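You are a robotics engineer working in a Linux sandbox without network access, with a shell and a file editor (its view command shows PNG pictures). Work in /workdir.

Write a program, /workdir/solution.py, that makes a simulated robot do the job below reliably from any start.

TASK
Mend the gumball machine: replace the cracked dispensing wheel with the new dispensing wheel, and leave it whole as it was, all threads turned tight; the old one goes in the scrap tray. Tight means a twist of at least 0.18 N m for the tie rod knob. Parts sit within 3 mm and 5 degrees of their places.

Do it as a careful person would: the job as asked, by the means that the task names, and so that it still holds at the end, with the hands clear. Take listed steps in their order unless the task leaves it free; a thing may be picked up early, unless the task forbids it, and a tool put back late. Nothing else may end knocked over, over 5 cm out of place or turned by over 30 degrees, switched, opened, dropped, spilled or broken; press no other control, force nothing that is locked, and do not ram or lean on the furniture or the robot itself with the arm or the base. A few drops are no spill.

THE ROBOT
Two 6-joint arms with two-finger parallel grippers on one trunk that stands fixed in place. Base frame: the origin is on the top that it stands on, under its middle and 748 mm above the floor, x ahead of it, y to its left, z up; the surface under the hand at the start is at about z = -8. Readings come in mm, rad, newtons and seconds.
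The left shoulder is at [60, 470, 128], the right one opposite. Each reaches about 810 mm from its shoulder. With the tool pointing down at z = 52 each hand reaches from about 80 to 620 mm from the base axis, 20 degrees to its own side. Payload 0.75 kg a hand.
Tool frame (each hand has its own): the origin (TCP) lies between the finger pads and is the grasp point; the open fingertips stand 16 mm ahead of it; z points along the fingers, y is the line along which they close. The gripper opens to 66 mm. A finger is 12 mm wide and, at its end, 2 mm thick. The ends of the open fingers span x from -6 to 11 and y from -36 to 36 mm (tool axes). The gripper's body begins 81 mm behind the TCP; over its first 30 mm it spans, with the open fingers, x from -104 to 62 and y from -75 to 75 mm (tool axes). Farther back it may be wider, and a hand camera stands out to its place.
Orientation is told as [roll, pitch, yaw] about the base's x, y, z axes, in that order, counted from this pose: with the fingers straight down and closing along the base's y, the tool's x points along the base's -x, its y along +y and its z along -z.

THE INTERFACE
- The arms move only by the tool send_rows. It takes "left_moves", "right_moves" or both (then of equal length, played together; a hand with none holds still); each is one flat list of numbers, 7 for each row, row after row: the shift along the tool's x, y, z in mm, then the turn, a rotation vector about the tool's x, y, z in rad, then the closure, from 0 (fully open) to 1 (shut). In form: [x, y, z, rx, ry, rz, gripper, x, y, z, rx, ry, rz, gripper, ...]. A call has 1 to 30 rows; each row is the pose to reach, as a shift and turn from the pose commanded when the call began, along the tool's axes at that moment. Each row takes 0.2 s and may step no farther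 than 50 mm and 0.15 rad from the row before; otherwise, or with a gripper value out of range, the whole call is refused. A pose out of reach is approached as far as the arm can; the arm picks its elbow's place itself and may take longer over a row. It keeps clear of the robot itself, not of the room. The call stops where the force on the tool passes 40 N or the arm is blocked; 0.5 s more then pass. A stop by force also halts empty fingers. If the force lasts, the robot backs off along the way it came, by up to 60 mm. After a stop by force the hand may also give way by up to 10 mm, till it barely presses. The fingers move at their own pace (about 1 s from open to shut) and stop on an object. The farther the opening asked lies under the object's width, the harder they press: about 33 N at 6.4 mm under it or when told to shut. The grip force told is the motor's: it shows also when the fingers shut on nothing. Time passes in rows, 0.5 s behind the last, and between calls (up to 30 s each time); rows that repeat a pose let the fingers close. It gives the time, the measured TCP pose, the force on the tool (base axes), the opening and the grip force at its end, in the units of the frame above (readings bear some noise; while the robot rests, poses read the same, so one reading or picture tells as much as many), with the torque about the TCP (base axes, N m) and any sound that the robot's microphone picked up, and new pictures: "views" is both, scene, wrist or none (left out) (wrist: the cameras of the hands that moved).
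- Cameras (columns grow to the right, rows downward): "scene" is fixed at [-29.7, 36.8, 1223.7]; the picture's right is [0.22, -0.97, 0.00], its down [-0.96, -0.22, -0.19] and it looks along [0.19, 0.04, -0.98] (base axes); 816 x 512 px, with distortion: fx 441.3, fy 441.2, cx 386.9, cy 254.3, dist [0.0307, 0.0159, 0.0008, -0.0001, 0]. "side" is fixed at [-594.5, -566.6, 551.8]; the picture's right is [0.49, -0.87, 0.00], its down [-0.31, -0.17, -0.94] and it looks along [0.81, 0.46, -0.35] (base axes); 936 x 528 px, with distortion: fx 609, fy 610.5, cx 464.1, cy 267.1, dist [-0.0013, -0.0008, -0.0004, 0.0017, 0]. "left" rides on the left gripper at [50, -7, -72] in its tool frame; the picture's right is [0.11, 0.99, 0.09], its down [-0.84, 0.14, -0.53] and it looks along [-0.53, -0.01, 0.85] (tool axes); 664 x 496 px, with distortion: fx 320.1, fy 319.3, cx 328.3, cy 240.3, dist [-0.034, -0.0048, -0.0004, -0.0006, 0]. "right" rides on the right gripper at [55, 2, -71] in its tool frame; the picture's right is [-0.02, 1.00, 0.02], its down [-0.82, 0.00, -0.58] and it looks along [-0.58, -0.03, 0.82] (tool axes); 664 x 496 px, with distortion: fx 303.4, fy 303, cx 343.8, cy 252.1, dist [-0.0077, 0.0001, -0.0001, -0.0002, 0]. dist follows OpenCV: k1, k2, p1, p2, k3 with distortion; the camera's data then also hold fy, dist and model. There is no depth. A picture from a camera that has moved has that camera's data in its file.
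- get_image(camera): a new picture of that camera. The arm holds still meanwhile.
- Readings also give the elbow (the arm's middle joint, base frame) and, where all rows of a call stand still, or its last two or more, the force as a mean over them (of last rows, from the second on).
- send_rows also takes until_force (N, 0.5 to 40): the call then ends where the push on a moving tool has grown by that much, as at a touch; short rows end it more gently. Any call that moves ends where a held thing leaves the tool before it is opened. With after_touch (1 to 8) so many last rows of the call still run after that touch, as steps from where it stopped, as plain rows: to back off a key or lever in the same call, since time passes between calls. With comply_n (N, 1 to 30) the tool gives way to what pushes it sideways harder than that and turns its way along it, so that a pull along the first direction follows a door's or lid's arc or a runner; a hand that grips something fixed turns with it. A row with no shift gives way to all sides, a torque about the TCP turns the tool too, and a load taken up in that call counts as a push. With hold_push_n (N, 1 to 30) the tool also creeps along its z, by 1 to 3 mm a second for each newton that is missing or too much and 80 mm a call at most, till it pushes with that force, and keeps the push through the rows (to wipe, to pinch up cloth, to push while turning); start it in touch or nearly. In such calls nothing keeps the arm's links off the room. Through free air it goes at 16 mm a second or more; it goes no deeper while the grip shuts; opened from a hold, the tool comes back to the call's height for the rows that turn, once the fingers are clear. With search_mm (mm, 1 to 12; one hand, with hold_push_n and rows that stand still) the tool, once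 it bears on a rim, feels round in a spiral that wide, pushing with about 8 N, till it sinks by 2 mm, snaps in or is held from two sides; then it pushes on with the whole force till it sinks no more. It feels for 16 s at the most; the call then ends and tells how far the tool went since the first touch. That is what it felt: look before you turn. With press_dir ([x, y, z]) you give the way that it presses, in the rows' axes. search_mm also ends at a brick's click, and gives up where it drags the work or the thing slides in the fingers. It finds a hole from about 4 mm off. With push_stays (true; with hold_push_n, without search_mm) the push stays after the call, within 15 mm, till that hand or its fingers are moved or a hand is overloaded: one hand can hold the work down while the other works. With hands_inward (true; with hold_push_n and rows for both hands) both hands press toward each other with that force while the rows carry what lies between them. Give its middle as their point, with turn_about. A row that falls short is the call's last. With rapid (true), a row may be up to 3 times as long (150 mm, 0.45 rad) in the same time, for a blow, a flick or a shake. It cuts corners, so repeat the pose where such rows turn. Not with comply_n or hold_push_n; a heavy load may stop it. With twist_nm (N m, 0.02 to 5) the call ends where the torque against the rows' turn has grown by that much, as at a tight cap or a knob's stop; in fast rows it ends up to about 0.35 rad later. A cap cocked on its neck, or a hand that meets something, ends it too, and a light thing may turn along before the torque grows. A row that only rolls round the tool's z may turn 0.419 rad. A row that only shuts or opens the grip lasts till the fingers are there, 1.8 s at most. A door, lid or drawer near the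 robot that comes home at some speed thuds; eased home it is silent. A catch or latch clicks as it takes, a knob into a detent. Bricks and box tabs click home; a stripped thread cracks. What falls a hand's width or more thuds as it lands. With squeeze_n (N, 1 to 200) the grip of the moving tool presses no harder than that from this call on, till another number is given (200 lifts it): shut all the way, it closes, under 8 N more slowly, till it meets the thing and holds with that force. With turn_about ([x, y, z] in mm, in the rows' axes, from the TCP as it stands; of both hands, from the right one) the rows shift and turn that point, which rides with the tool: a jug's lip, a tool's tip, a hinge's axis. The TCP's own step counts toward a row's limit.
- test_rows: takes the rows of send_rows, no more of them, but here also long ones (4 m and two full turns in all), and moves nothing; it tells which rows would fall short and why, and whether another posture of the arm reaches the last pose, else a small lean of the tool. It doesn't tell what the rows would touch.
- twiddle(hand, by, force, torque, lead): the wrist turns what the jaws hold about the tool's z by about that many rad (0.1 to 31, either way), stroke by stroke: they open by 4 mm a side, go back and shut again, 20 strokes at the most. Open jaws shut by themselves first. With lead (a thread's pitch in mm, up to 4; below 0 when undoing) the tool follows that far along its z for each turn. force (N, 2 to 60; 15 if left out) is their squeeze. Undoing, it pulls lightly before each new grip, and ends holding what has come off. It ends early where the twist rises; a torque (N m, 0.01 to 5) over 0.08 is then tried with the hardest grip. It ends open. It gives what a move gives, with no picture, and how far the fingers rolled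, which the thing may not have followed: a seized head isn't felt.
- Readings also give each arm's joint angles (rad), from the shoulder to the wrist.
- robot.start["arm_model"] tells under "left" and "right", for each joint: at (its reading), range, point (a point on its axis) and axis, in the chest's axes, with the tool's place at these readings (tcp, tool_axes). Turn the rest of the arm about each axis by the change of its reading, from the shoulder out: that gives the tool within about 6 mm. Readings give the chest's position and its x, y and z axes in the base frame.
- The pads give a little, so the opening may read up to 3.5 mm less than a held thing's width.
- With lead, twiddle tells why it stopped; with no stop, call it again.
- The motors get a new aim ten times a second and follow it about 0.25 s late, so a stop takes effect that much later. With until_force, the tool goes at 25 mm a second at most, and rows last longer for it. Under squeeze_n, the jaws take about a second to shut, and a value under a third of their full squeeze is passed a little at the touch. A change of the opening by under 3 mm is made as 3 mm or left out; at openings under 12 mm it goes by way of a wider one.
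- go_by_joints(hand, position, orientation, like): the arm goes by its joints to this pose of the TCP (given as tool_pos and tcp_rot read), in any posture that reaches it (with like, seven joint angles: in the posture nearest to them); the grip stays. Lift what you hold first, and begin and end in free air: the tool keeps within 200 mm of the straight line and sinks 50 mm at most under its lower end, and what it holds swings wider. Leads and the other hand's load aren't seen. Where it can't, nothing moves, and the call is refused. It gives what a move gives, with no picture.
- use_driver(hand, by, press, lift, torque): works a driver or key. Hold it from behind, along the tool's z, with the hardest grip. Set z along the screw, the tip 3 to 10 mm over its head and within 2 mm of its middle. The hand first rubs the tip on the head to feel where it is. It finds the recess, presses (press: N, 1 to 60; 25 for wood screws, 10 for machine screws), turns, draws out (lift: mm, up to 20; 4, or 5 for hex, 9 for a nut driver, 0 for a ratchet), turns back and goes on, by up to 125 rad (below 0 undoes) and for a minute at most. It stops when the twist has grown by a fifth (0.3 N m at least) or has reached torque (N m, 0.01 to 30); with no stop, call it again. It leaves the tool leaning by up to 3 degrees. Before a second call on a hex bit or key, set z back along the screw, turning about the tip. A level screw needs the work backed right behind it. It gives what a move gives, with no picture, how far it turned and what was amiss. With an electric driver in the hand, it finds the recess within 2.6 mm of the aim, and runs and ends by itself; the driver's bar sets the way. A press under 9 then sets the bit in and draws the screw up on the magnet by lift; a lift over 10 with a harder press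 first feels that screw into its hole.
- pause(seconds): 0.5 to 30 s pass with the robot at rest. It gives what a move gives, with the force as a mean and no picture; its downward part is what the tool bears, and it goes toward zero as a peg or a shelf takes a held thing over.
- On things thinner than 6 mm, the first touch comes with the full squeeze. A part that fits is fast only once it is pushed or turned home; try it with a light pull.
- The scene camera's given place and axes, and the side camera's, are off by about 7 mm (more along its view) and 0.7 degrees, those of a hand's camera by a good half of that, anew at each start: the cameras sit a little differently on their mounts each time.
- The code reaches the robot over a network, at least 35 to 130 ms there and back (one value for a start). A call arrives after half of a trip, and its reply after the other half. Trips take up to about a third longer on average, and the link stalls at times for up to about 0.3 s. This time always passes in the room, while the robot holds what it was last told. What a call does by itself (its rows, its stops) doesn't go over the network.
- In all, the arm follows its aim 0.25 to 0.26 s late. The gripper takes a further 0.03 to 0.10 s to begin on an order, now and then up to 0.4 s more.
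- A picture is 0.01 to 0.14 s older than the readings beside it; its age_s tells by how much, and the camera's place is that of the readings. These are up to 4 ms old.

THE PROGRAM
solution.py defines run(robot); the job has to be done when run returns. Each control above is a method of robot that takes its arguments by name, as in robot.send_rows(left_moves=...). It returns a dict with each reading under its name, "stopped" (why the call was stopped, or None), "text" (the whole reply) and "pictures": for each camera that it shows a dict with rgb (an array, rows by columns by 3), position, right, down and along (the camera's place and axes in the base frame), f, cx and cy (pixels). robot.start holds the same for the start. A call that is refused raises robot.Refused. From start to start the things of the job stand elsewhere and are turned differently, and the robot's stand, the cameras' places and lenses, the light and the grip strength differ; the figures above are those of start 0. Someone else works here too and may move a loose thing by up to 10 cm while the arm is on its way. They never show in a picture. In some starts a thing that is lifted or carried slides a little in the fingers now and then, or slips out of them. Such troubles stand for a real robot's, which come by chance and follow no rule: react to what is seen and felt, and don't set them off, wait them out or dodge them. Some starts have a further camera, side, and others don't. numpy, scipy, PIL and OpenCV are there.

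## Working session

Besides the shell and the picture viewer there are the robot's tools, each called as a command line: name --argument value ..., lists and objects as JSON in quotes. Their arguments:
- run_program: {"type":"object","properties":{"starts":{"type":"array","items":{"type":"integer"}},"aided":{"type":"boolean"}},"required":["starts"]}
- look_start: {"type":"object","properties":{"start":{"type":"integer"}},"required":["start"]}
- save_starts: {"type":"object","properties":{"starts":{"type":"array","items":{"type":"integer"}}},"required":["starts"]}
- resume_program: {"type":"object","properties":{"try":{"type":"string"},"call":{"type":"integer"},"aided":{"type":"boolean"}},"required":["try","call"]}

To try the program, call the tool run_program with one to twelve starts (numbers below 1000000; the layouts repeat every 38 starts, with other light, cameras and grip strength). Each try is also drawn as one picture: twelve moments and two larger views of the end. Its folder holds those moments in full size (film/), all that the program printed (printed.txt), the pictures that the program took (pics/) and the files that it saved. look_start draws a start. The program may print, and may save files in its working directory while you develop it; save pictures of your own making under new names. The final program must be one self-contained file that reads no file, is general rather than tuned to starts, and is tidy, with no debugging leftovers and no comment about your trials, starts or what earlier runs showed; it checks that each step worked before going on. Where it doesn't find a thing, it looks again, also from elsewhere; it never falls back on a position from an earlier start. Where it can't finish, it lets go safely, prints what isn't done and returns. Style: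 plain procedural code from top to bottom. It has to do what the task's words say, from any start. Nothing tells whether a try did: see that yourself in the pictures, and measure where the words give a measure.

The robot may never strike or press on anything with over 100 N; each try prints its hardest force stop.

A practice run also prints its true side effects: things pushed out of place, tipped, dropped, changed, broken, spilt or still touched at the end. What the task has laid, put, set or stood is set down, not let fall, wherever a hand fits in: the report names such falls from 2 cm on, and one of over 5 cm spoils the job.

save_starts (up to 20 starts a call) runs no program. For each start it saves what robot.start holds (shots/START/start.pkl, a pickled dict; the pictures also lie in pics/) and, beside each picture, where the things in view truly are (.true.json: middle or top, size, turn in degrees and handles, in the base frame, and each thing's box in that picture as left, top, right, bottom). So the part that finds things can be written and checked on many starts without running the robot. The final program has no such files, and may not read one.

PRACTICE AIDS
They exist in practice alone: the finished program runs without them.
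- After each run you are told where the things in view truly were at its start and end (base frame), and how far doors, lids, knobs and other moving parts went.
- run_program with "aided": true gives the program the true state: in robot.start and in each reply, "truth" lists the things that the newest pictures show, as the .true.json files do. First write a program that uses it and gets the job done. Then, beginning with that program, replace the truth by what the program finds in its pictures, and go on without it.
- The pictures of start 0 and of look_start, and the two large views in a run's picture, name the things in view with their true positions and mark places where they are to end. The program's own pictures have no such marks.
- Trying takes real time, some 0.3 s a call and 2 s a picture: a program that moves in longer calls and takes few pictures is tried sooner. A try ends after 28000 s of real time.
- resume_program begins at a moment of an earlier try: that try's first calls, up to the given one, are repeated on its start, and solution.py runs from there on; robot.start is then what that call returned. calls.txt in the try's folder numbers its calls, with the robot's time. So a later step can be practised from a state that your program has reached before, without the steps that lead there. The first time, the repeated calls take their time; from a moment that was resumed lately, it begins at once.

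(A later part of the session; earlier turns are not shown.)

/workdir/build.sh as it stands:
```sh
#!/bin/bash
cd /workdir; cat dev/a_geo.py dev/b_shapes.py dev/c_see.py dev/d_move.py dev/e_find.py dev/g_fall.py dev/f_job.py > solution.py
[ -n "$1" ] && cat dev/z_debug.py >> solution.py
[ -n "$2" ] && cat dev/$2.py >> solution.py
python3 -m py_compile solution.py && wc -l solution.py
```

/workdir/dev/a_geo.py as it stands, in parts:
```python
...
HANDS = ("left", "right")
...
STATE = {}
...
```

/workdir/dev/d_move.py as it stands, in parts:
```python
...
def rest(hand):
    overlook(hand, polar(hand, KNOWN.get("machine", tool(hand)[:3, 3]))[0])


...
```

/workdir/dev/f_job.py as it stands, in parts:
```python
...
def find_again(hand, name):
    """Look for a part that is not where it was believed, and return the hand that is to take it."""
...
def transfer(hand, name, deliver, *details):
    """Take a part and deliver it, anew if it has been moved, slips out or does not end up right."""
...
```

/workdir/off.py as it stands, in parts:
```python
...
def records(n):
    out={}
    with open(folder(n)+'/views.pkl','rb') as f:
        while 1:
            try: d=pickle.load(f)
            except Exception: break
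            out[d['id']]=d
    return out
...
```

```bash
cd /workdir && sed -n 8,90p runs/047_start47/log.txt | cut -c1-180; python - <<'E'
from off import *
print(list(records(47)))
E
```

```text
 277.9 #209        travel(right P[ 175.4 -338.4  330. ] h0.85 l0.11)
 281.9 #210          . r n16 P[ 175.  -339.8  329.5] h0.85 l0.12 F[-0.7, -1.3, -2.0] T[0.04, 0.0, 0.03] gap 65.7 gf 0 
 281.9 #211        recognize(lid v211) -> sight(0.69 n36) [529.2 -581.5 -6.2 | 0.0 0.0 2.6 | 0.923 1.00 1.00] ERR [ 267.2 -797.5    0.7] yaw 170.0 tilt 180
 281.9 #211        travel(right P[ 412.5 -553.7  330. ] h-0.23 l0.12)
 285.4 #212          . r n14 P[ 412.7 -557.2  323.9] h-0.24 l0.11 F[-4.6, 0.7, -4.7] T[-0.05, 0.06, 0.0] gap 65.7 gf 0 
 285.4 #213        locate(lid v213  20) -> None [529.2 -581.5 -6.2 | 0.0 0.0 2.6 | 0.923 1.00 1.00] ERR [ 267.2 -797.5    0.7] yaw 170.0 tilt 180
 285.4 #213        travel(right P[   8.2 -184.5  330. ] h1.75 l0.12)
 290.7 #214          . r n23 P[  11.3 -184.9  323.9] h1.74 l0.09 F[-0.3, 4.7, 2.1] T[0.04, 0.03, 0.0] gap 65.7 gf 0 
 290.7 #215        recognize(lid v215) -> None [0.0 0.0 -6.5 | 0.0 0.0 2.6 | 0.923 1.00 1.00] ERR [-262.  -216.     0.4] yaw 170.0 tilt 180
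 290.7 #215        travel(right P[ 137.5 -190.5  330. ] h1.30 l0.12)
 292.9 #216          . r n7 P[ 138.9 -189.5  326.1] h1.30 l0.11 F[-0.9, 0.7, -2.7] T[-0.08, 0.04, 0.02] gap 65.7 gf 0 
 292.9 #217        recognize(lid v217) -> None [0.0 0.0 -6.5 | 0.0 0.0 2.6 | 0.923 1.00 1.00] ERR [-262.  -216.     0.4] yaw 170.0 tilt 180
 292.9 #217        travel(right P[ 251.3 -252.   330. ] h0.85 l0.12)
 295.0 #218          . r n7 P[ 250.9 -254.2  331.4] h0.85 l0.13 F[1.3, 3.1, 1.8] T[-0.03, -0.03, 0.04] gap 65.7 gf 0 
 295.0 #219        recognize(lid v219) -> None [0.0 0.0 -6.5 | 0.0 0.0 2.6 | 0.923 1.00 1.00] ERR [-262.  -216.     0.4] yaw 170.0 tilt 180
 295.0 #219        travel(right P[ 327. -357.  330.] h0.40 l0.12)
 297.1 #220          . r n7 P[ 327.8 -360.5  328.9] h0.39 l0.12 F[-2.5, -0.4, -1.2] T[-0.03, 0.06, 0.03] gap 65.7 gf 0 
 297.1 #221        recognize(lid v221) -> None [0.0 0.0 -6.5 | 0.0 0.0 2.6 | 0.923 1.00 1.00] ERR [-262.  -216.     0.4] yaw 170.0 tilt 180
 297.1 #222        recognize(lid v222) -> sight(0.90 n27) [268.4 210.6 -6.1 | 0.0 0.0 2.6 | 0.923 1.00 1.00] ERR [ 6.4 -5.4  0.8] yaw 170.0 tilt 180
 297.1 #222        travel(left P[193.2 304.1 330. ] h-0.89 l0.12)
 300.0 #223          . l n10 P[192.5 305.5 328.9] h-0.90 l0.12 F[-2.3, 2.3, -3.4] T[0.07, 0.03, -0.01] gap 65.9 gf 0 
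 300.0 #224        locate(lid v224  20) -> sight(0.93 n28) [267.1 210.5 -5.7 | 0.0 0.0 2.6 | 0.923 1.00 1.00] ERR [ 5.1 -5.5  1.2] yaw 170.0 tilt 180
 300.0 #224      search -> sight(0.93 n28) 
 300.0 #224      travel(right P[ 111.1 -302.6  330. ] h1.27 l0.12)
 302.9 #225        . r n11 P[ 112.4 -305.4  327.6] h1.27 l0.12 F[0.9, 1.6, 2.2] T[0.07, 0.03, 0.07] gap 65.7 gf 0 
 302.9 #225      travel(left P[231.7 215.7  63. ] h-0.15 l0.45)
 307.3 #226        . l n16 P[231.5 216.1  63.7] h-0.15 l0.45 F[0.8, -0.9, 1.2] T[0.01, 0.01, -0.02] gap 65.9 gf 0 
 307.3 #227      recognize(lid v227 ) -> None [267.1 210.5 -6.5 | 0.0 0.0 2.6 | 0.923 1.00 1.00] ERR [ 5.1 -5.5  0.4] yaw 170.0 tilt 180
 307.3 #227      recognize(lid v227 ) -> sight(1.00 n82) OVT [264.0 214.2 -9.0 | 0.0 0.0 2.6 | 0.923 1.00 1.00] ERR [ 2.  -1.8 -2.1] yaw 170.0 tilt 180
 307.3 #227    sight_machine(left)
 307.3 #228      watch_machine(right) -> sight(0.82 n50) [204.1 -1.0 -6.9 | 0.0 0.0 2.2 | 0.923 1.00 1.00]
 307.3 #228      travel(left P[167.8 124.9 194.8] h-1.27 l0.60)
 311.7 #229        . l n18 P[168.6 125.8 191.7] h-1.28 l0.59 F[-0.4, 0.2, -3.0] T[-0.04, -0.02, -0.04] gap 65.9 gf 0 
 311.7 #230      locate(machine v230  20) -> sight(0.91 n91) [203.2 -2.2 -6.9 | 0.0 0.0 2.3 | 0.923 1.00 1.00]
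 311.7 #230  find_again -> left 
 311.7 #230  transfer(left lid )
 311.7 #230    take(left lid)
 311.7 #230      travel(left P[240.  189.2  65.2] h-0.30 l0.15)
 316.7 #231        . l n17 P[240.7 188.3  67.4] h-0.29 l0.15 F[-2.1, 3.3, 0.5] T[-0.04, -0.02, -0.02] gap 25.5 gf 0 
 316.7 #232      recognize(lid v232 ) -> sight(0.97 n67) OVT [263.2 214.0 -8.1 | 0.0 0.0 2.6 | 0.923 1.00 1.00] ERR [ 1.2 -2.  -1.1] yaw 170.0 tilt 180
 316.7 #232      settle(left P[256.5 183.7  42.3] h-0.30 l0.15 2.00)
 318.1 #233        . l n4 P[256.9 183.7  43.4] h-0.30 l0.15 F[-2.6, 3.3, 0.7] T[0.04, 0.07, 0.09] gap 25.5 gf 0 
 318.1 #233      settle(left P[256.5 183.7  26.3] h-0.30 l0.15 1.10 5.00)
 319.5 #234        . l n4 P[258.3 181.6  27.6] h-0.30 l0.15 F[-0.4, -1.9, 2.6] T[0.05, 0.04, 0.01] gap 25.5 gf 0 
 320.2 #235        . l n1 P[258.6 181.7  27.5] h-0.29 l0.16 F[1.9, -1.9, 3.0] T[0.02, 0.05, -0.04] gap 25.3 gf 0 
 321.0 #236        . l n1 P[258.3 181.3  27.3] h-0.29 l0.16 F[3.6, -4.3, 8.6] T[0.08, 0.07, 0.06] gap 25.1 gf 0 
 321.8 #237        . l n1 P[256.5 181.7  27.3] h-0.30 l0.15 F[2.6, -6.2, 8.2] T[0.02, -0.14, 0.0] gap 24.9 gf 0 
 322.5 #238        . l n1 P[254.6 185.3  27.1] h-0.31 l0.14 F[2.1, -2.5, -0.5] T[0.03, 0.0, 0.03] gap 25.5 gf 0 
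 323.3 #239        . l n1 P[256.7 185.7  28.6] h-0.30 l0.14 F[1.7, -3.2, -0.6] T[0.06, -0.02, -0.06] gap 25.5 gf 0 
 324.0 #240        . l n1 P[257.  184.5  29.2] h-0.29 l0.15 F[1.2, -2.5, -1.2] T[0.11, 0.0, 0.0] gap 25.5 gf 0 
 325.2 #241      . l n1 P[257.5 183.1  29.6] h-0.29 l0.15 F[1.6, -3.5, -0.4] T[0.03, -0.02, -0.05] gap 2.5 gf 33 
 325.2 #241    take -> True 
 325.2 #241    lift(left lid)
 326.3 #242      . l n3 P[255.7 185.2  42.1] h-0.29 l0.14 F[0.1, 1.0, -3.9] T[-0.08, -0.07, 0.03] gap 2.5 gf 33 
 326.3 #242    turn_over(left lid)
 326.3 #242      sight_machine(right)
 326.3 #242        travel(left P[110.7 302.6 330. ] h-1.28 l0.12)
 330.5 #243          . l n18 P[108.8 304.7 330.4] h-1.27 l0.12 F[-0.1, 0.0, -3.6] T[-0.08, -0.03, 0.06] gap 2.5 gf 33 
 330.5 #244        watch_machine(left) -> None [203.2 -2.2 -6.9 | 0.0 0.0 2.3 | 0.923 1.00 1.00]
 330.5 #244        travel(right P[ 152.4 -128.6  182.6] h1.27 l0.60)
 333.4 #245          . r n9 P[ 148.6 -129.9  178.3] h1.28 l0.59 F[1.0, -0.5, 2.4] T[-0.11, 0.03, 0.04] gap 65.7 gf 0 
 333.4 #246        locate(machine v246  20) -> sight(0.79 n111) [203.5 -1.9 -6.9 | 0.0 0.0 2.3 | 0.923 1.00 1.00]
 333.4 #246      travel(right P[ 111.2 -302.6  330. ] h1.27 l0.12)
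 336.9 #247        . r n14 P[ 111.1 -303.8  328.8] h1.27 l0.12 F[-0.8, 0.7, -3.1] T[0.09, -0.05, 0.02] gap 65.7 gf 0 
 336.9 #247      travel(left P[150.  20. 420.] h-1.57 l1.32)
 343.5 #248        . l n30 P[140.1 108.7 391.2] h0.46 l0.94 F[-0.5, 0.7, 2.0] T[0.16, -0.06, -0.05] gap 2.5 gf 33 
 346.8 #249        . l n14 P[149.3  17.5 419.2] h-1.57 l1.32 F[-0.6, 4.9, -3.1] T[0.11, -0.08, -0.09] gap 2.5 gf 33 
 346.8 #249      take(right lid)
 346.8 #249        travel(right P[122.  -62.9 453.9] h1.69 l1.24)
 354.0 #250          . r n30 P[ 126.6 -111.4  428.4] h1.64 l1.01 F[-1.7, -1.9, -3.1] T[-0.1, -0.08, 0.02] gap 56.6 gf 0 
 356.3 #251          . r n8 P[122.9 -61.4 453.7] h1.69 l1.24 F[-0.1, -3.7, -3.0] T[-0.08, -0.03, 0.06] gap 56.6 gf 0 
 356.3 #252        locate(lid v252  20 0.35) -> sight(1.00 n94) [118.5 5.7 420.7 | 96.3 -0.8 -177.7 | 0.923 1.00 1.00] ERR [ 1.4 -1.1  1.3] yaw -130.0 tilt 96
 356.3 #252        settle(right P[120.3 -44.8 423.8] h1.68 l1.25 2.00)
 357.9 #253          . r n5 P[119.9 -43.6 424.4] h1.68 l1.24 F[0.3, 1.2, 1.6] T[-0.08, 0.03, 0.08] gap 56.6 gf 0 
 357.9 #253        settle(right P[118.4 -27.9 417.8] h1.68 l1.25 1.10 5.00)
 359.3 #254          . r n4 P[119.1 -25.6 414.5] h1.68 l1.24 F[-1.5, -4.0, -1.4] T[-0.07, 0.08, 0.05] gap 56.6 gf 0 
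 360.1 #255          . r n1 P[118.7 -25.9 415. ] h1.69 l1.24 F[-0.4, 1.9, -1.8] T[-0.07, 0.01, 0.07] gap 56.6 gf 0 
 360.9 #256          . r n1 P[119.1 -28.1 418.4] h1.68 l1.25 F[1.4, 4.0, 3.5] T[-0.13, 0.06, 0.08] gap 56.6 gf 0 
 362.6 #257        . r n1 P[119.4 -28.4 417.4] h1.67 l1.25 F[0.6, 1.5, 0.9] T[0.05, -0.04, 0.05] gap 34.6 gf 33 
 362.6 #257      take -> True 
 363.7 #258      . l n1 P[149.8  16.8 421.1] h-1.57 l1.33 F[-0.4, 2.0, -1.7] T[0.09, -0.01, 0.01] gap 18.4 gf 0 
 365.5 #259      . l n6 P[146.   75.1 437.7] h-1.58 l1.34 F[0.8, -4.0, 3.9] T[-0.03, 0.0, 0.05] gap 18.4 gf 0 
 365.5 #259      travel(left P[110.8 302.7 330. ] h-1.28 l0.12)
[207, 209, 211, 213, 215, 217, 219, 221, 222, 224, 227, 228, 230, 232, 244, 246, 252, 265, 266, 281]
```

```bash
cd /workdir; sed -n 91,130p runs/047_start47/log.txt | cut -c1-180; python off.py 47 2 640 244:lid 252:lid; ls runs/047_start47/film runs/047_start47/pics | head -30
```

```text
 372.7 #260        . l n30 P[121.5 260.7 352.7] h-0.68 l0.36 F[0.8, -1.9, 3.3] T[-0.12, 0.04, 0.03] gap 65.9 gf 0 
 374.8 #261        . l n8 P[111.  303.6 331.2] h-1.28 l0.12 F[0.4, -1.0, 2.8] T[-0.06, 0.01, 0.01] gap 65.9 gf 0 
 374.8 #261    turn_over -> right 
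 374.8 #261    into_machine(right lid)
 374.8 #261      put(right lid  [0.04]  4.00  )
 374.8 #261        travel(right P[202.3  -2.5 255.1] h1.30 l0.44)
 381.4 #262          . r n30 P[188.6  -6.  294.3] h0.70 l0.57 F[-2.9, -5.3, 0.4] T[0.09, 0.07, -0.05] gap 34.6 gf 33 
 383.6 #263          . r n8 P[204.3   0.3 252.1] h1.31 l0.43 F[2.3, 7.9, 1.3] T[0.0, 0.08, -0.01] gap 34.6 gf 33 
 383.6 #263        settle(right P[202.3  -2.5 255.1] h1.30 l0.44 6.00)
 384.3 #264          . r n1 P[203.3  -2.7 255. ] h1.31 l0.44 F[1.1, 6.8, 1.9] T[-0.1, -0.05, 0.08] gap 34.6 gf 32 
 384.3 #265        locate(lid v265  20 0.45 ) -> sight(0.94 n125) [204.0 -1.0 220.4 | 0.1 -0.2 2.7 | 0.923 1.00 1.00] ERR [ 1.9 -2.  -0.7] yaw -85.0 tilt 0
 384.3 #265        locate(lid v265  20 0.45 ) -> sight(0.94 n124) [204.0 -0.8 220.3 | 0.6 -0.4 2.4 | 0.923 1.00 1.00] ERR [ 1.9 -1.9 -0.7] yaw -85.0 tilt 0
 384.3 #265        locate(lid v265  20 0.45 ) -> sight(0.46 n118) [204.1 0.3 220.0 | -3.8 -1.6 1.1 | 0.923 1.00 1.00] ERR [ 1.8  0.2 -1.2] yaw -85.0 tilt 0
 384.3 #266        watch_machine(left 8) -> sight(0.88 n40) [203.5 -1.9 -6.9 | 0.0 0.0 2.3 | 0.923 1.00 1.00]
 384.3 #266        locate(globe v265  20 0.45) -> sight(0.84 n94) [202.7 -3.0 93.8 | 0.0 0.0 2.3 | 0.923 1.00 1.00] ERR [ 1.7 -2.   0.6] yaw -87.0 tilt 0
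 384.3 #266        settle(right P[202.1  -4.6 254.4] h1.31 l0.44 3.00 5.00 [13.07 -0.13 32.11])
 384.3 #266        settle(right P[202.1  -4.6 245.4] h1.31 l0.44 0.80 5.00 [13.07 -0.13 32.11])
 385.6 #267          . r n2 P[200.6  -5.2 244.4] h1.30 l0.44 F[2.6, 6.8, 1.1] T[-0.08, 0.06, 0.0] gap 34.6 gf 32 
 386.3 #268          . r n1 P[201.3  -7.4 243.7] h1.30 l0.43 F[-1.4, -3.1, 0.6] T[0.05, -0.01, -0.04] gap 34.6 gf 33 
 387.1 #269          . r n1 P[201.6  -6.7 247.9] h1.31 l0.43 F[-3.1, -5.4, 0.9] T[0.08, -0.05, -0.05] gap 34.6 gf 33 
 387.8 #270          . r n1 P[203.   -4.2 245.3] h1.30 l0.43 F[0.5, -1.1, -0.3] T[0.02, 0.06, 0.06] gap 34.6 gf 33 
 388.7 #271          . r n1 P[201.5  -4.2 243. ] h1.30 l0.43 F[1.2, 6.4, 0.9] T[-0.09, 0.02, -0.04] gap 34.6 gf 32 
 389.4 #272          . r n1 P[201.5  -4.6 243.6] h1.30 l0.43 F[0.5, -0.3, 1.0] T[0.05, -0.03, -0.03] gap 34.6 gf 34 
 389.4 #272        lower(right P[202.1  -4.6 231. ] h1.31 l0.44 )
 390.4 #273          . r n2 P[202.1  -3.9 239.6] h1.31 l0.44 F[1.7, 5.9, 2.1] T[-0.08, 0.01, -0.06] gap 34.6 gf 32 
 391.4 #274          . r n2 P[202.2  -4.1 236.2] h1.31 l0.44 F[0.7, 3.5, -0.6] T[0.08, 0.02, -0.01] gap 34.4 gf 32 
 392.3 #275          . r n2 P[203.1  -4.3 233. ] h1.31 l0.44 F[-0.1, 0.9, 1.8] T[-0.07, 0.09, -0.01] gap 34.4 gf 33 
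 393.3 #276          . r n2 P[203.   -4.  231.3] h1.31 l0.44 F[-1.2, -0.1, 3.3] T[-0.06, 0.02, -0.04] gap 34.4 gf 33 
 394.2 #277          . r n2 P[203.   -2.8 231. ] h1.31 l0.45 F[-0.6, 0.8, 8.9] T[-0.16, -0.12, -0.06] gap 34.4 gf 32 
 395.0 #278          . r n1 P[202.2  -4.8 233.2] h1.31 l0.43 F[-1.1, -2.6, 0.0] T[-0.03, 0.0, -0.03] gap 34.4 gf 32 
 395.0 #278        lower -> 0.03 
 396.1 #279        . r n1 P[201.2  -4.4 233.4] h1.30 l0.44 F[-0.8, -2.4, -1.7] T[0.02, -0.07, -0.06] gap 56.2 gf 0 
 398.3 #280        . r n8 P[193.2 -37.8 267.5] h1.30 l0.44 F[1.7, 5.0, 1.1] T[0.09, 0.04, -0.04] gap 56.2 gf 0 
 398.3 #281      locate(lid v281  20) -> sight(0.99 n69) [202.7 -3.9 196.8 | 0.2 -0.0 2.5 | 0.923 1.00 1.00] ERR [ 0.7 -2.9 -0.3] yaw -87.0 tilt 0
 398.3 #281    into_machine -> True 
 398.3 #281  travel(right P[ 111.2 -302.6  330. ] h1.27 l0.12)
 401.6 #282    . r n12 P[ 112.1 -304.6  331.5] h1.27 l0.13 F[2.0, 1.5, 3.1] T[0.02, -0.06, 0.07] gap 65.9 gf 0 
 401.6 #282  END
runs/047_start47/film:
00_0s.png
01_24s.png
02_43s.png
03_67s.png
04_91s.png
05_112s.png
06_144s.png
07_174s.png
08_220s.png
09_272s.png
10_324s.png
11_402s.png

runs/047_start47/pics:
240_left.json
240_left.png
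241_right.json
241_right.png
243_right.json
243_right.png
245_right.json
245_right.png
247_right.json
247_right.png
250_right.json
250_right.png
252_right.json
252_right.png
254_right.json
```

View /workdir/pics/c.png

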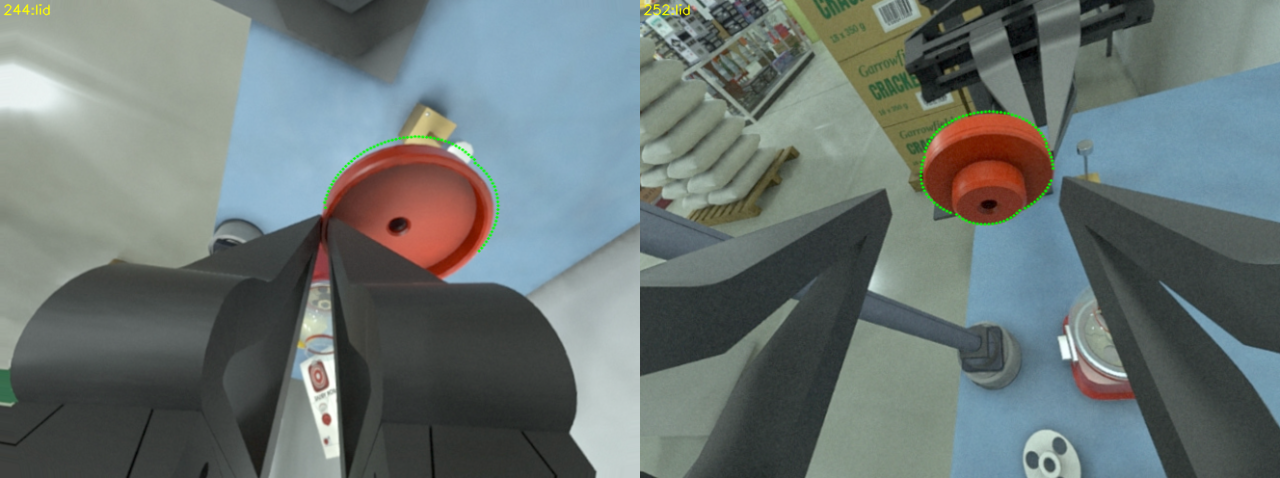

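```bash
cd /workdir && sed -n 464,485p runs/043_start70/log.txt | cut -c1-180; sed -n 475,490p runs/043_start57/log.txt | cut -c1-180; cat > dev/body4.py <<'E'


def trial(todo):
    STATE["lead"] = {hand: np.zeros(6) for hand in HANDS}
    STATE["stack"] = []
    transfer(find_again("right", "new wheel"), "new wheel", into_machine)
    for hand in HANDS:
        rest(hand)
E
python resume.py 043_start70 287 body4
```

```text
 386.1 #283          DROP new wheel [  35. -128.  174.] machine [171.  69.] tray [ 211. -225.]
 387.3 #284    . r n1 P[  33.8 -125.   206.9] h1.63 l0.30 F[0.2, -3.8, -0.9] T[-0.07, -0.03, 0.02] gap 50.8 gf 0 !! ['heard: thud']
 389.5 #285    . r n8 P[  36.7 -158.8  242.3] h1.63 l0.30 F[0.6, 3.4, 1.3] T[0.07, 0.02, 0.03] gap 50.8 gf 0 
 389.5 #285    find_again(right new wheel)
 389.5 #285      search(new wheel )
 389.5 #285        travel(right P[ 106.8 -301.4  330. ] h1.30 l0.12)
 391.9 #286          . r n8 P[ 105.8 -302.9  330.2] h1.31 l0.12 F[-0.8, 1.0, -2.4] T[0.03, 0.03, 0.07] gap 65.8 gf 0 
 391.9 #287        recognize(new wheel v287) -> sight(0.65 n43) [442.2 -207.0 -8.7 | 0.0 0.0 43.2 | 0.958 1.00 1.00] ERR [444.2 -81.   -0.9] yaw 31.0 tilt 180
 391.9 #287        travel(right P[ 343.4 -275.   330. ] h0.60 l0.12)
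 395.4 #288          . r n11 P[ 345.9 -279.1  328.3] h0.59 l0.11 F[-3.5, -1.8, -3.1] T[-0.01, 0.07, 0.06] gap 65.8 gf 0 
 395.4 #289        locate(new wheel v289  20) -> None [442.2 -207.0 -8.7 | 0.0 0.0 43.2 | 0.958 1.00 1.00] ERR [444.2 -81.   -0.9] yaw 31.0 tilt 180
 395.4 #289        travel(right P[  28.8 -297.8  330. ] h1.75 l0.11)
 399.0 #290          . r n14 P[  31.6 -298.3  330.1] h1.74 l0.12 F[-0.4, 2.7, 2.5] T[0.03, 0.03, 0.01] gap 65.8 gf 0 
 399.0 #291        recognize(new wheel v291) -> sight(0.62 n32) [180.9 189.8 -8.8 | 0.0 0.0 96.2 | 0.958 1.00 1.00] ERR [182.9 315.8  -1.1] yaw 31.0 tilt 180
 399.0 #291        travel(right P[128.5 -96.2 330. ] h1.39 l0.12)
 402.3 #292          . r n10 P[129.5 -93.4 327.4] h1.40 l0.11 F[-2.2, -6.5, -3.9] T[-0.07, 0.0, 0.04] gap 65.8 gf 0 
 402.3 #293        locate(new wheel v293  20) -> None [180.9 189.8 -8.8 | 0.0 0.0 96.2 | 0.958 1.00 1.00] ERR [182.9 315.8  -1.1] yaw 31.0 tilt 180
 402.3 #293        travel(right P[ 175.5 -338.5  330. ] h0.85 l0.11)
 405.3 #294          . r n11 P[ 175.9 -338.5  328.3] h0.85 l0.11 F[1.3, 2.9, 2.7] T[0.05, -0.03, -0.04] gap 65.8 gf 0 
 405.3 #295        recognize(new wheel v295) -> sight(0.65 n48) [436.0 -227.7 -8.6 | 0.0 0.0 71.4 | 0.958 1.00 1.00] ERR [ 438.  -101.7   -0.9] yaw 31.0 tilt 180
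 405.3 #295        travel(right P[ 335.1 -292.7  330. ] h0.57 l0.12)
 408.2 #296          . r n8 P[ 336.6 -295.9  326.4] h0.56 l0.11 F[-1.7, -1.3, -2.3] T[-0.04, 0.0, 0.04] gap 65.8 gf 0 
 394.5 #290          DROP new wheel [100. -55. 152.] machine [155.   8.] tray [ 167. -270.]
 395.7 #291    . r n1 P[101.9 -54.1 184.9] h1.44 l0.29 F[-1.3, -4.2, -2.8] T[0.06, 0.04, 0.04] gap 50.0 gf 0 
 398.0 #292    . r n8 P[ 98.1 -88.5 219.8] h1.43 l0.29 F[0.5, 5.0, 1.3] T[0.09, 0.01, 0.01] gap 50.0 gf 0 
 398.0 #292    find_again(right new wheel)
 399.8 #294          . r n4 P[137.2 -70.7 181.6] h1.38 l0.30 F[-0.1, 1.5, 3.2] T[-0.05, -0.03, -0.05] gap 66.0 gf 0 
 401.4 #296        . r n4 P[140.6 -64.5 166.4] h1.38 l0.44 F[1.4, 6.3, 0.8] T[-0.03, 0.04, -0.03] gap 66.0 gf 0 
 401.4 #297      lies_on_machine(right new wheel) -> None [154.8 8.0 79.9 | 0.0 0.0 47.8 | 0.933 1.00 1.00] ERR [202.8 200.   81.2] yaw 115.0 tilt 144
 401.4 #297      search(new wheel )
 401.4 #297        travel(right P[ 106.9 -301.5  330. ] h1.30 l0.12)
 406.7 #298          . r n11 P[ 107.7 -305.6  328.2] h1.30 l0.14 F[-0.2, 0.2, -3.5] T[0.04, 0.01, 0.0] gap 66.0 gf 0 
 406.7 #299        recognize(new wheel v299) -> sight(0.60 n24) [205.0 106.9 -7.2 | 0.0 0.0 21.5 | 0.933 1.00 1.00] ERR [253.  298.9  -5.9] yaw 115.0 tilt 144
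 406.7 #299        travel(right P[ 152.7 -101.5  330. ] h1.32 l0.12)
 409.8 #300          . r n9 P[ 155.1 -101.4  330.9] h1.32 l0.12 F[-0.7, -6.0, -4.5] T[0.07, -0.05, -0.01] gap 66.0 gf 0 
 409.8 #301        locate(new wheel v301  20) -> None [205.0 106.9 -7.2 | 0.0 0.0 21.5 | 0.933 1.00 1.00] ERR [253.  298.9  -5.9] yaw 115.0 tilt 144
 409.8 #301        travel(right P[  28.9 -297.9  330. ] h1.75 l0.11)
 412.9 #302          . r n11 P[  29.3 -298.4  331.2] h1.75 l0.11 F[-0.5, 2.7, 3.1] T[0.06, 0.05, 0.03] gap 66.0 gf 0 
1861 solution.py
```

resume_program --try "043_start70" --call 287 --aided true

```text
start 70: the program ran to its end; ended at 587 s after 101 calls; force stops 0; side effects: none; picture: runs/048_start70/film.png
truly, at the start (base frame, mm): new dispensing wheel middle [-3.0, -144.0, 8.0], turned 167.0 degrees; machine globe middle [173.0, 74.0, 154.0], turned -99.0 degrees; machine lid middle [173.0, 74.0, 217.0], turned -99.0 degrees; tie rod knob middle [173.0, 74.0, 178.0], turned -99.0 degrees; cracked dispensing wheel middle [173.0, 74.0, 97.0], turned -99.0 degrees; gum scrap top [214.0, -219.0, -4.0], turned -98.0 degrees; machine leaflet middle [469.0, -116.0, 135.0], turned -101.0 degrees; scrap tray middle [214.0, -219.0, 8.0], turned -98.0 degrees; machine body middle [168.0, 75.0, 54.0], turned -99.0 degrees
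truly, at the end (base frame, mm): new dispensing wheel middle [173.0, 72.0, 97.0], turned 21.0 degrees; machine globe middle [341.0, 244.0, 50.0], turned -60.0 degrees; machine lid middle [20.0, 201.0, 6.0], turned -98.0 degrees; tie rod knob middle [210.0, 371.0, 76.0], turned 116.0 degrees; cracked dispensing wheel middle [214.0, -218.0, 11.0], turned -79.0 degrees; gum scrap top [214.0, -219.0, -4.0], turned -98.0 degrees; scrap tray middle [214.0, -219.0, 8.0], turned -98.0 degrees; machine body middle [168.0, 74.0, 54.0], turned -99.0 degrees
```

```bash
cd /workdir && grep -v " \. [lr] \|travel(" runs/048_start70/log.txt | cut -c1-180 | tail -60
```

```text
 405.0 #296        recognize(new wheel v296) -> sight(0.62 n32) [517.2 -212.0 -8.8 | 0.0 0.0 20.9 | 0.958 1.00 1.00] ERR [519.2 -86.   -1.1] yaw 31.0 tilt 180
 408.4 #298        locate(new wheel v298  20) -> sight(0.50 n66) [515.6 -240.7 -8.9 | 0.0 0.0 8.4 | 0.958 1.00 1.00] ERR [ 517.6 -114.7   -1.2] yaw 31.0 tilt 180
 412.6 #300        recognize(new wheel v300) -> sight(0.60 n30) [196.4 28.3 -8.8 | 0.0 0.0 47.8 | 0.958 1.00 1.00] ERR [198.4 154.3  -1.1] yaw 31.0 tilt 180
 415.8 #302        locate(new wheel v302  20) -> None [196.4 28.3 -8.8 | 0.0 0.0 47.8 | 0.958 1.00 1.00] ERR [198.4 154.3  -1.1] yaw 31.0 tilt 180
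 417.6 #304        recognize(new wheel v304) -> sight(0.64 n47) [594.9 -292.6 -8.6 | 0.0 0.0 27.9 | 0.958 1.00 1.00] ERR [ 596.9 -166.6   -0.8] yaw 31.0 tilt 180
 421.8 #306        locate(new wheel v306  20) -> None [594.9 -292.6 -8.6 | 0.0 0.0 27.9 | 0.958 1.00 1.00] ERR [ 596.9 -166.6   -0.8] yaw 31.0 tilt 180
 424.5 #308        recognize(new wheel v308) -> sight(0.70 n29) [136.6 165.3 -8.8 | 0.0 0.0 50.9 | 0.958 1.00 1.00] ERR [138.6 291.3  -1.1] yaw 31.0 tilt 180
 427.9 #310        locate(new wheel v310  20) -> None [136.6 165.3 -8.8 | 0.0 0.0 50.9 | 0.958 1.00 1.00] ERR [138.6 291.3  -1.1] yaw 31.0 tilt 180
 431.7 #312        recognize(new wheel v312) -> None [0.0 0.0 -8.8 | 0.0 0.0 39.4 | 0.958 1.00 1.00] ERR [  2.  126.   -1.1] yaw 31.0 tilt 180
 431.7 #313        recognize(new wheel v313) -> sight(0.72 n46) [413.9 203.2 -9.0 | 0.0 0.0 62.0 | 0.958 1.00 1.00] ERR [415.9 329.2  -1.3] yaw 31.0 tilt 180
 435.8 #315        locate(new wheel v315  20) -> None [413.9 203.2 -9.0 | 0.0 0.0 62.0 | 0.958 1.00 1.00] ERR [415.9 329.2  -1.3] yaw 31.0 tilt 180
 441.3 #317        recognize(new wheel v317) -> sight(0.68 n60) [423.4 212.2 -9.2 | 0.0 0.0 8.3 | 0.958 1.00 1.00] ERR [425.4 338.2  -1.5] yaw 31.0 tilt 180
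 447.5 #319        locate(new wheel v319  20) -> None [423.4 212.2 -9.2 | 0.0 0.0 8.3 | 0.958 1.00 1.00] ERR [425.4 338.2  -1.5] yaw 31.0 tilt 180
 449.8 #321        recognize(new wheel v321) -> None [0.0 0.0 -8.8 | 0.0 0.0 39.4 | 0.958 1.00 1.00] ERR [  2.  126.   -1.1] yaw 31.0 tilt 180
 455.2 #323        recognize(new wheel v323) -> None [0.0 0.0 -8.8 | 0.0 0.0 39.4 | 0.958 1.00 1.00] ERR [  2.  126.   -1.1] yaw 31.0 tilt 180
 458.1 #325        recognize(new wheel v325) -> None [0.0 0.0 -8.8 | 0.0 0.0 39.4 | 0.958 1.00 1.00] ERR [  2.  126.   -1.1] yaw 31.0 tilt 180
 461.1 #327        recognize(new wheel v327) -> None [0.0 0.0 -8.8 | 0.0 0.0 39.4 | 0.958 1.00 1.00] ERR [  2.  126.   -1.1] yaw 31.0 tilt 180
 464.0 #329        recognize(new wheel v329) -> sight(0.63 n78) [364.6 196.6 -9.3 | 0.0 0.0 -30.4 | 0.958 1.00 1.00] ERR [366.6 322.6  -1.6] yaw 31.0 tilt 180
 466.7 #331        locate(new wheel v331  20) -> sight(0.58 n65) [378.2 212.0 -9.3 | 0.0 0.0 -25.4 | 0.958 1.00 1.00] ERR [380.2 338.   -1.5] yaw 31.0 tilt 180
 466.7 #331      search(new wheel )
 469.8 #333        recognize(new wheel v333) -> sight(0.96 n74) OVT [-1.8 -133.5 -3.4 | 0.7 -1.5 -29.4 | 0.958 1.00 1.00] ERR [-0.2 -7.6  4.3] yaw 31.0 tilt 180
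 482.7 #335        locate(new wheel v335  20) -> sight(0.94 n82) OVT [-2.3 -132.4 -4.5 | -0.6 -1.2 -29.4 | 0.958 1.00 1.00] ERR [-0.7 -6.2  3.2] yaw 31.0 tilt 180
 482.7 #335      search -> sight(0.94 n82) 
 488.0 #338      recognize(new wheel v338 ) -> None [-2.3 -132.4 -8.8 | -0.6 -1.2 -29.4 | 0.958 1.00 1.00] ERR [-0.7 -6.2 -1.1] yaw 31.0 tilt 180
 488.0 #338      recognize(new wheel v338 ) -> sight(0.98 n200) OVT [-3.3 -131.9 -8.6 | -0.1 -0.1 -29.1 | 0.958 1.00 1.00] ERR [-1.3 -5.8 -0.9] yaw 31.0 tilt 180
 488.0 #338    sight_machine(right)
 488.0 #339      watch_machine(left) -> sight(0.91 n97) [170.9 68.6 -8.2 | 0.0 0.0 -7.7 | 0.958 1.00 1.00]
 494.9 #341      locate(machine v341  20) -> sight(0.92 n281) [171.6 69.0 -8.2 | 0.0 0.0 -8.8 | 0.958 1.00 1.00]
 494.9 #341  find_again -> right 
 494.9 #341  transfer(right new wheel )
 494.9 #341    take(right new wheel)
 498.6 #343      recognize(new wheel v343 ) -> sight(0.98 n199) OVT [-3.2 -131.6 -9.1 | -0.1 -0.2 -29.2 | 0.958 1.00 1.00] ERR [-1.3 -5.5 -1.4] yaw 31.0 tilt 180
 498.6 #343      settle(right P[   8.2 -131.5   46.8] h1.59 l0.40 2.00)
 504.7 #346      settle(right P[   8.2 -131.5   30.8] h1.59 l0.40 1.10 5.00)
 511.7 #348    take -> True 
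 511.7 #348    lift(right new wheel)
 512.9 #349    turn_over(right new wheel)
 512.9 #349      sight_machine(left)
 516.8 #351        watch_machine(right) -> sight(0.87 n46) [172.0 66.6 -8.2 | 0.0 0.0 -9.9 | 0.958 1.00 1.00]
 520.4 #353        locate(machine v353  20) -> sight(0.86 n227) [171.8 70.4 -8.9 | 0.0 0.0 -8.8 | 0.958 1.00 1.00]
 533.4 #356      take(left new wheel)
 543.2 #359        locate(new wheel v359  20 0.35) -> sight(0.91 n163) [161.6 -8.4 419.9 | -89.9 1.1 26.3 | 0.958 1.00 1.00] ERR [-3.2 -3.7 -1.1] yaw 180.0 tilt 90
 543.2 #359        settle(left P[159.5  41.6 425.3] h-1.39 l1.34 2.00)
 545.8 #361        settle(left P[162.5  24.9 419.3] h-1.39 l1.34 1.10 5.00)
 550.0 #365      take -> True 
 561.9 #369    turn_over -> left 
 561.9 #369    into_machine(left new wheel)
 561.9 #369      put(left new wheel  [0.37 2.46 4.56]  4.00  )
 570.0 #371        settle(left P[170.3  71.4 167.5] h-1.29 l0.29 6.00)
 570.8 #373        locate(new wheel v373  20 0.45 ) -> sight(0.80 n176) [170.9 70.3 133.0 | 0.6 0.5 -98.4 | 0.958 1.00 1.00] ERR [-2.  -2.8 -0.3] yaw 22.0 tilt 0
 570.8 #373        locate(new wheel v373  20 0.45 ) -> sight(0.80 n176) [171.0 70.3 133.0 | 0.5 0.5 -98.4 | 0.958 1.00 1.00] ERR [-1.9 -2.9 -0.2] yaw 22.0 tilt 0
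 570.8 #373        locate(new wheel v373  20 0.45 ) -> sight(0.80 n176) [171.0 70.2 133.0 | 0.4 0.5 -98.4 | 0.958 1.00 1.00] ERR [-1.9 -2.9 -0.2] yaw 22.0 tilt 0
 570.8 #374        watch_machine(right 8) -> sight(0.94 n64) [171.8 70.4 -8.9 | 0.0 0.0 -8.8 | 0.958 1.00 1.00]
 570.8 #374        settle(left P[171.4  71.5 166. ] h-1.30 l0.30 3.00 5.00 [ 8.63 -0.03 32.29])
 570.8 #374        settle(left P[171.4  71.5 157. ] h-1.30 l0.30 0.80 5.00 [ 8.63 -0.03 32.29])
 572.2 #375        lower(left P[171.4  71.5 113.6] h-1.30 l0.30 )
 580.1 #384        lower -> 0.60 
 583.3 #387      locate(new wheel v387  20) -> sight(0.94 n149) [171.2 70.1 81.4 | -0.0 -0.0 -98.9 | 0.958 1.00 1.00] ERR [-1.8 -1.9  0.1] yaw 21.0 tilt 0
 583.3 #387    into_machine -> True 
 587.1 #388  END
```

```bash
cd /workdir; rm -rf bak/dev_048; cp -r dev bak/dev_048; python resume.py 043_start57 299 body4
```

```text
1861 solution.py
```

resume_program --try "043_start57" --call 299 --aided true

```text
start 57: the program ran to its end; ended at 604 s after 106 calls; force stops 0; side effects: none; picture: runs/049_start57/film.png
truly, at the start (base frame, mm): new dispensing wheel middle [46.0, -164.0, 9.0], turned 178.0 degrees; machine globe middle [160.0, 10.0, 151.0], turned -79.0 degrees; machine lid middle [160.0, 10.0, 213.0], turned -79.0 degrees; tie rod knob middle [160.0, 10.0, 174.0], turned -79.0 degrees; cracked dispensing wheel middle [160.0, 10.0, 95.0], turned -79.0 degrees; gum scrap top [174.0, -266.0, -2.0], turned -89.0 degrees; machine leaflet middle [471.0, -270.0, 136.0], turned -86.0 degrees; scrap tray middle [174.0, -266.0, 12.0], turned -89.0 degrees; machine body middle [155.0, 9.0, 54.0], turned -79.0 degrees
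truly, at the end (base frame, mm): new dispensing wheel middle [160.0, 9.0, 95.0], turned -80.0 degrees; machine globe middle [362.0, 123.0, 50.0], turned -51.0 degrees; machine lid middle [105.0, 178.0, 7.0], turned -62.0 degrees; tie rod knob middle [172.0, 324.0, 75.0], turned 122.0 degrees; cracked dispensing wheel middle [175.0, -266.0, 13.0], turned -109.0 degrees; gum scrap top [174.0, -266.0, -2.0], turned -89.0 degrees; scrap tray middle [174.0, -266.0, 12.0], turned -89.0 degrees; machine body middle [156.0, 9.0, 54.0], turned -79.0 degrees; machine leaflet middle [471.0, -270.0, 136.0], turned -86.0 degrees
```

```bash
cd /workdir && grep -v " \. [lr] \|travel(" runs/049_start57/log.txt | cut -c1-180 | tail -42
```

```text
 478.6 #347        locate(new wheel v347  20) -> None [381.6 47.8 -7.5 | 0.0 0.0 46.8 | 0.933 1.00 1.00] ERR [429.6 239.8  -6.2] yaw 115.0 tilt 144
 478.6 #347      search(new wheel )
 483.9 #349        recognize(new wheel v349) -> sight(0.92 n97) OVT [-44.6 -188.3 1.9 | 21.2 -28.9 52.4 | 0.933 1.00 1.00] ERR [-3.8 -1.6  0.3] yaw 115.0 tilt 144
 496.8 #351        locate(new wheel v351  20) -> sight(0.90 n79) OVT [-45.6 -186.3 3.2 | 21.2 -29.0 52.3 | 0.933 1.00 1.00] ERR [-4.9  0.4  1.6] yaw 115.0 tilt 144
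 496.8 #351      search -> sight(0.90 n79) 
 502.8 #354      recognize(new wheel v354 ) -> None [-45.6 -186.3 -7.3 | 21.2 -29.0 52.3 | 0.933 1.00 1.00] ERR [-4.9  0.4 -8.9] yaw 115.0 tilt 144
 502.8 #354      recognize(new wheel v354 ) -> sight(0.99 n211) OVT [-46.5 -187.9 2.3 | 20.9 -28.7 52.5 | 0.933 1.00 1.00] ERR [-5.7 -1.1  0.7] yaw 115.0 tilt 144
 502.8 #354    sight_machine(right)
 502.8 #355      watch_machine(left) -> sight(0.96 n81) [154.4 7.5 -6.9 | 0.0 0.0 11.9 | 0.933 1.00 1.00]
 510.1 #357      locate(machine v357  20) -> sight(0.88 n221) [155.0 8.3 -6.9 | 0.0 0.0 11.2 | 0.933 1.00 1.00]
 510.1 #357  find_again -> right 
 510.1 #357  transfer(right new wheel )
 510.1 #357    take(right new wheel)
 514.3 #359      locate(new wheel v359  20 0.35) -> sight(0.97 n203) OVT [-46.5 -187.8 2.3 | 20.8 -28.7 52.5 | 0.933 1.00 1.00] ERR [-5.7 -1.   0.7] yaw 115.0 tilt 144
 514.3 #359      settle(right P[ -81.2 -209.9   41.1] h2.25 l0.80 2.00)
 516.3 #360      settle(right P[ -73.7 -204.5   28.1] h2.25 l0.80 1.10 5.00)
 523.2 #362    take -> True 
 523.2 #362    lift(right new wheel)
 524.5 #363    turn_over(right new wheel)
 524.5 #363      sight_machine(left)
 528.7 #365        watch_machine(right) -> None [155.0 8.3 -6.9 | 0.0 0.0 11.2 | 0.933 1.00 1.00]
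 532.1 #367        locate(machine v367  20) -> sight(0.97 n224) [155.3 9.6 -6.8 | 0.0 0.0 11.3 | 0.933 1.00 1.00]
 544.6 #370      take(left new wheel)
 554.2 #373        locate(new wheel v373  20 0.35) -> sight(0.91 n169) [141.8 -11.5 418.9 | -92.3 10.4 -32.6 | 0.933 1.00 1.00] ERR [-5.5  0.7 -0.8] yaw -149.0 tilt 93
 554.2 #373        settle(left P[147.9  38.  422.4] h-1.72 l1.32 2.00)
 556.1 #374        settle(left P[145.4  21.2 416.4] h-1.72 l1.32 1.10 5.00)
 560.5 #378      take -> True 
 572.5 #382    turn_over -> left 
 572.5 #382    into_machine(left new wheel)
 572.5 #382      put(left new wheel  [0.71 2.81 4.9 ]  4.00  )
 581.5 #384        settle(left P[155.3   9.6 165.1] h-1.33 l0.30 6.00)
 581.5 #385        locate(new wheel v385  20 0.45 ) -> sight(0.90 n232) [158.4 8.9 133.1 | 0.8 -0.3 161.6 | 0.933 1.00 1.00] ERR [-4.7  0.6  1.4] yaw -79.0 tilt 1
 581.5 #385        locate(new wheel v385  20 0.45 ) -> sight(0.90 n231) [158.4 8.8 133.1 | 0.7 -0.3 161.6 | 0.933 1.00 1.00] ERR [-4.7  0.6  1.4] yaw -79.0 tilt 1
 581.5 #385        locate(new wheel v385  20 0.45 ) -> None [159.5 -0.9 134.0 | 0.3 -0.3 161.1 | 0.933 1.00 1.00] ERR [-3.5 -9.   2.2] yaw -79.0 tilt 1
 581.5 #386        watch_machine(right 8) -> sight(0.85 n72) [155.3 9.6 -6.8 | 0.0 0.0 11.3 | 0.933 1.00 1.00]
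 581.5 #386        settle(left P[155.2  10.  164.5] h-1.34 l0.31 3.00 5.00 [ 9.55  0.12 31.67])
 583.9 #388        settle(left P[155.2  10.  155.5] h-1.34 l0.31 0.80 5.00 [ 9.55  0.12 31.67])
 586.7 #391        lower(left P[155.2  10.  113. ] h-1.34 l0.31 )
 597.1 #401        lower -> 1.07 
 600.6 #404      locate(new wheel v404  20) -> sight(0.94 n170) [155.2 9.4 81.5 | -0.2 -0.1 160.9 | 0.933 1.00 1.00] ERR [-4.8  0.4  1.8] yaw -80.0 tilt 0
 600.6 #404    into_machine -> True 
 603.9 #405  END
```

```bash
cd /workdir; ./build.sh debug drop3; cat st.py fin.py; df -h /workdir | tail -1
```

```text
1845 solution.py
import sys,re,glob
# stat.py RUNNO : one compact block per start
for d in sorted(glob.glob('/workdir/runs/%03d_*'%int(sys.argv[1])),key=lambda d:int(d.split('start')[1])):
    L=open(d+'/log.txt').read().split('\n'); out=[]; fmax=0; low=1
    for l in L:
        m=re.search(r'F\[(.*?)\]',l)
        if m: fmax=max(fmax,sum(float(x)**2 for x in m[1].split(','))**.5)
        m=re.search(r'(into_\w+|onto_table|take|recover|search|find_again)\((?:left|right)? ?([a-z ]+)',l)
        if m: out.append({'into_stand':'S','onto_table':'T','into_tray':'Y','into_machine':'M','take':' '+m[2][:3]+':','recover':'SLIP','search':'?'+m[2][0],'find_again':'AGAIN','into_place':'SLIP'}[m[1]])
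        m=re.search(r'lower -> (\S+)',l)
        if m: out.append('(%.0f)'%float(m[1]))
        m=re.search(r'tighten -> (\S+)',l)
        if m: out.append(' tight'+m[1])
        m=re.search(r'rod_is_free -> (\S+)',l)
        if m: out.append(' free' if m[1]=='True' else ' notfree')
        m=re.search(r'(locate|recognize)\(([a-z ]+) v(\d+).*-> (None|sight\((\S+))',l)
        if m and (m[4]=='None' or float(m[5])<.68): out.append('<%s#%s %s>'%(m[2][:3],m[3],m[5] or 'x'))
        if '!!' in l and not l.rstrip().endswith(" N']") and 'twist' not in l and 'left the tool' not in l and 'torque' not in l: out.append('!!'+l.split('!!')[1][:50])
        if 'Traceback' in l: out.append('CRASH')
    print(d.split('start')[1],'t'+L[-2].split()[0],'F%.0f'%fmax,''.join(out))
import sys,glob,tr,numpy as np
for d in sorted(glob.glob('/workdir/runs/%03d_*'%int(sys.argv[1])),key=lambda d:int(d.split('start')[1])):
    R=list(tr.recs(d.split('/')[-1])); T0={};T={}
    for r in R:
        T.update(r['truth'])
        for k,v in r['truth'].items(): T0.setdefault(k,v)
    if 'new dispensing wheel' not in T: continue
    c=lambda k,T=T:np.array(T[k]['centre'])
    k=c('tie rod knob'); w0=c('cracked dispensing wheel',T0)
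    dy=T['machine body']['yaw']-T0['machine body']['yaw']
    print(d.split('start')[1].rjust(3),'walk',(k-w0)[:2],dy,'rel knob: wheel',(c('new dispensing wheel')-k)[:2],'globe',(c('machine globe')-k)[:2],'lid',(c('machine lid')-k)[:2],
      'dz',[int((c(a)-c(b,T0))[2]) for a,b in (('new dispensing wheel','cracked dispensing wheel'),)+tuple((x,x) for x in ('machine globe','machine lid','tie rod knob'))],
      'yaw',[int((T[a]['yaw']-T['machine body']['yaw']+60)%120-60) for a in ('new dispensing wheel','machine globe','machine lid')])
/dev/vda        252G   12G   70G  15% /
```

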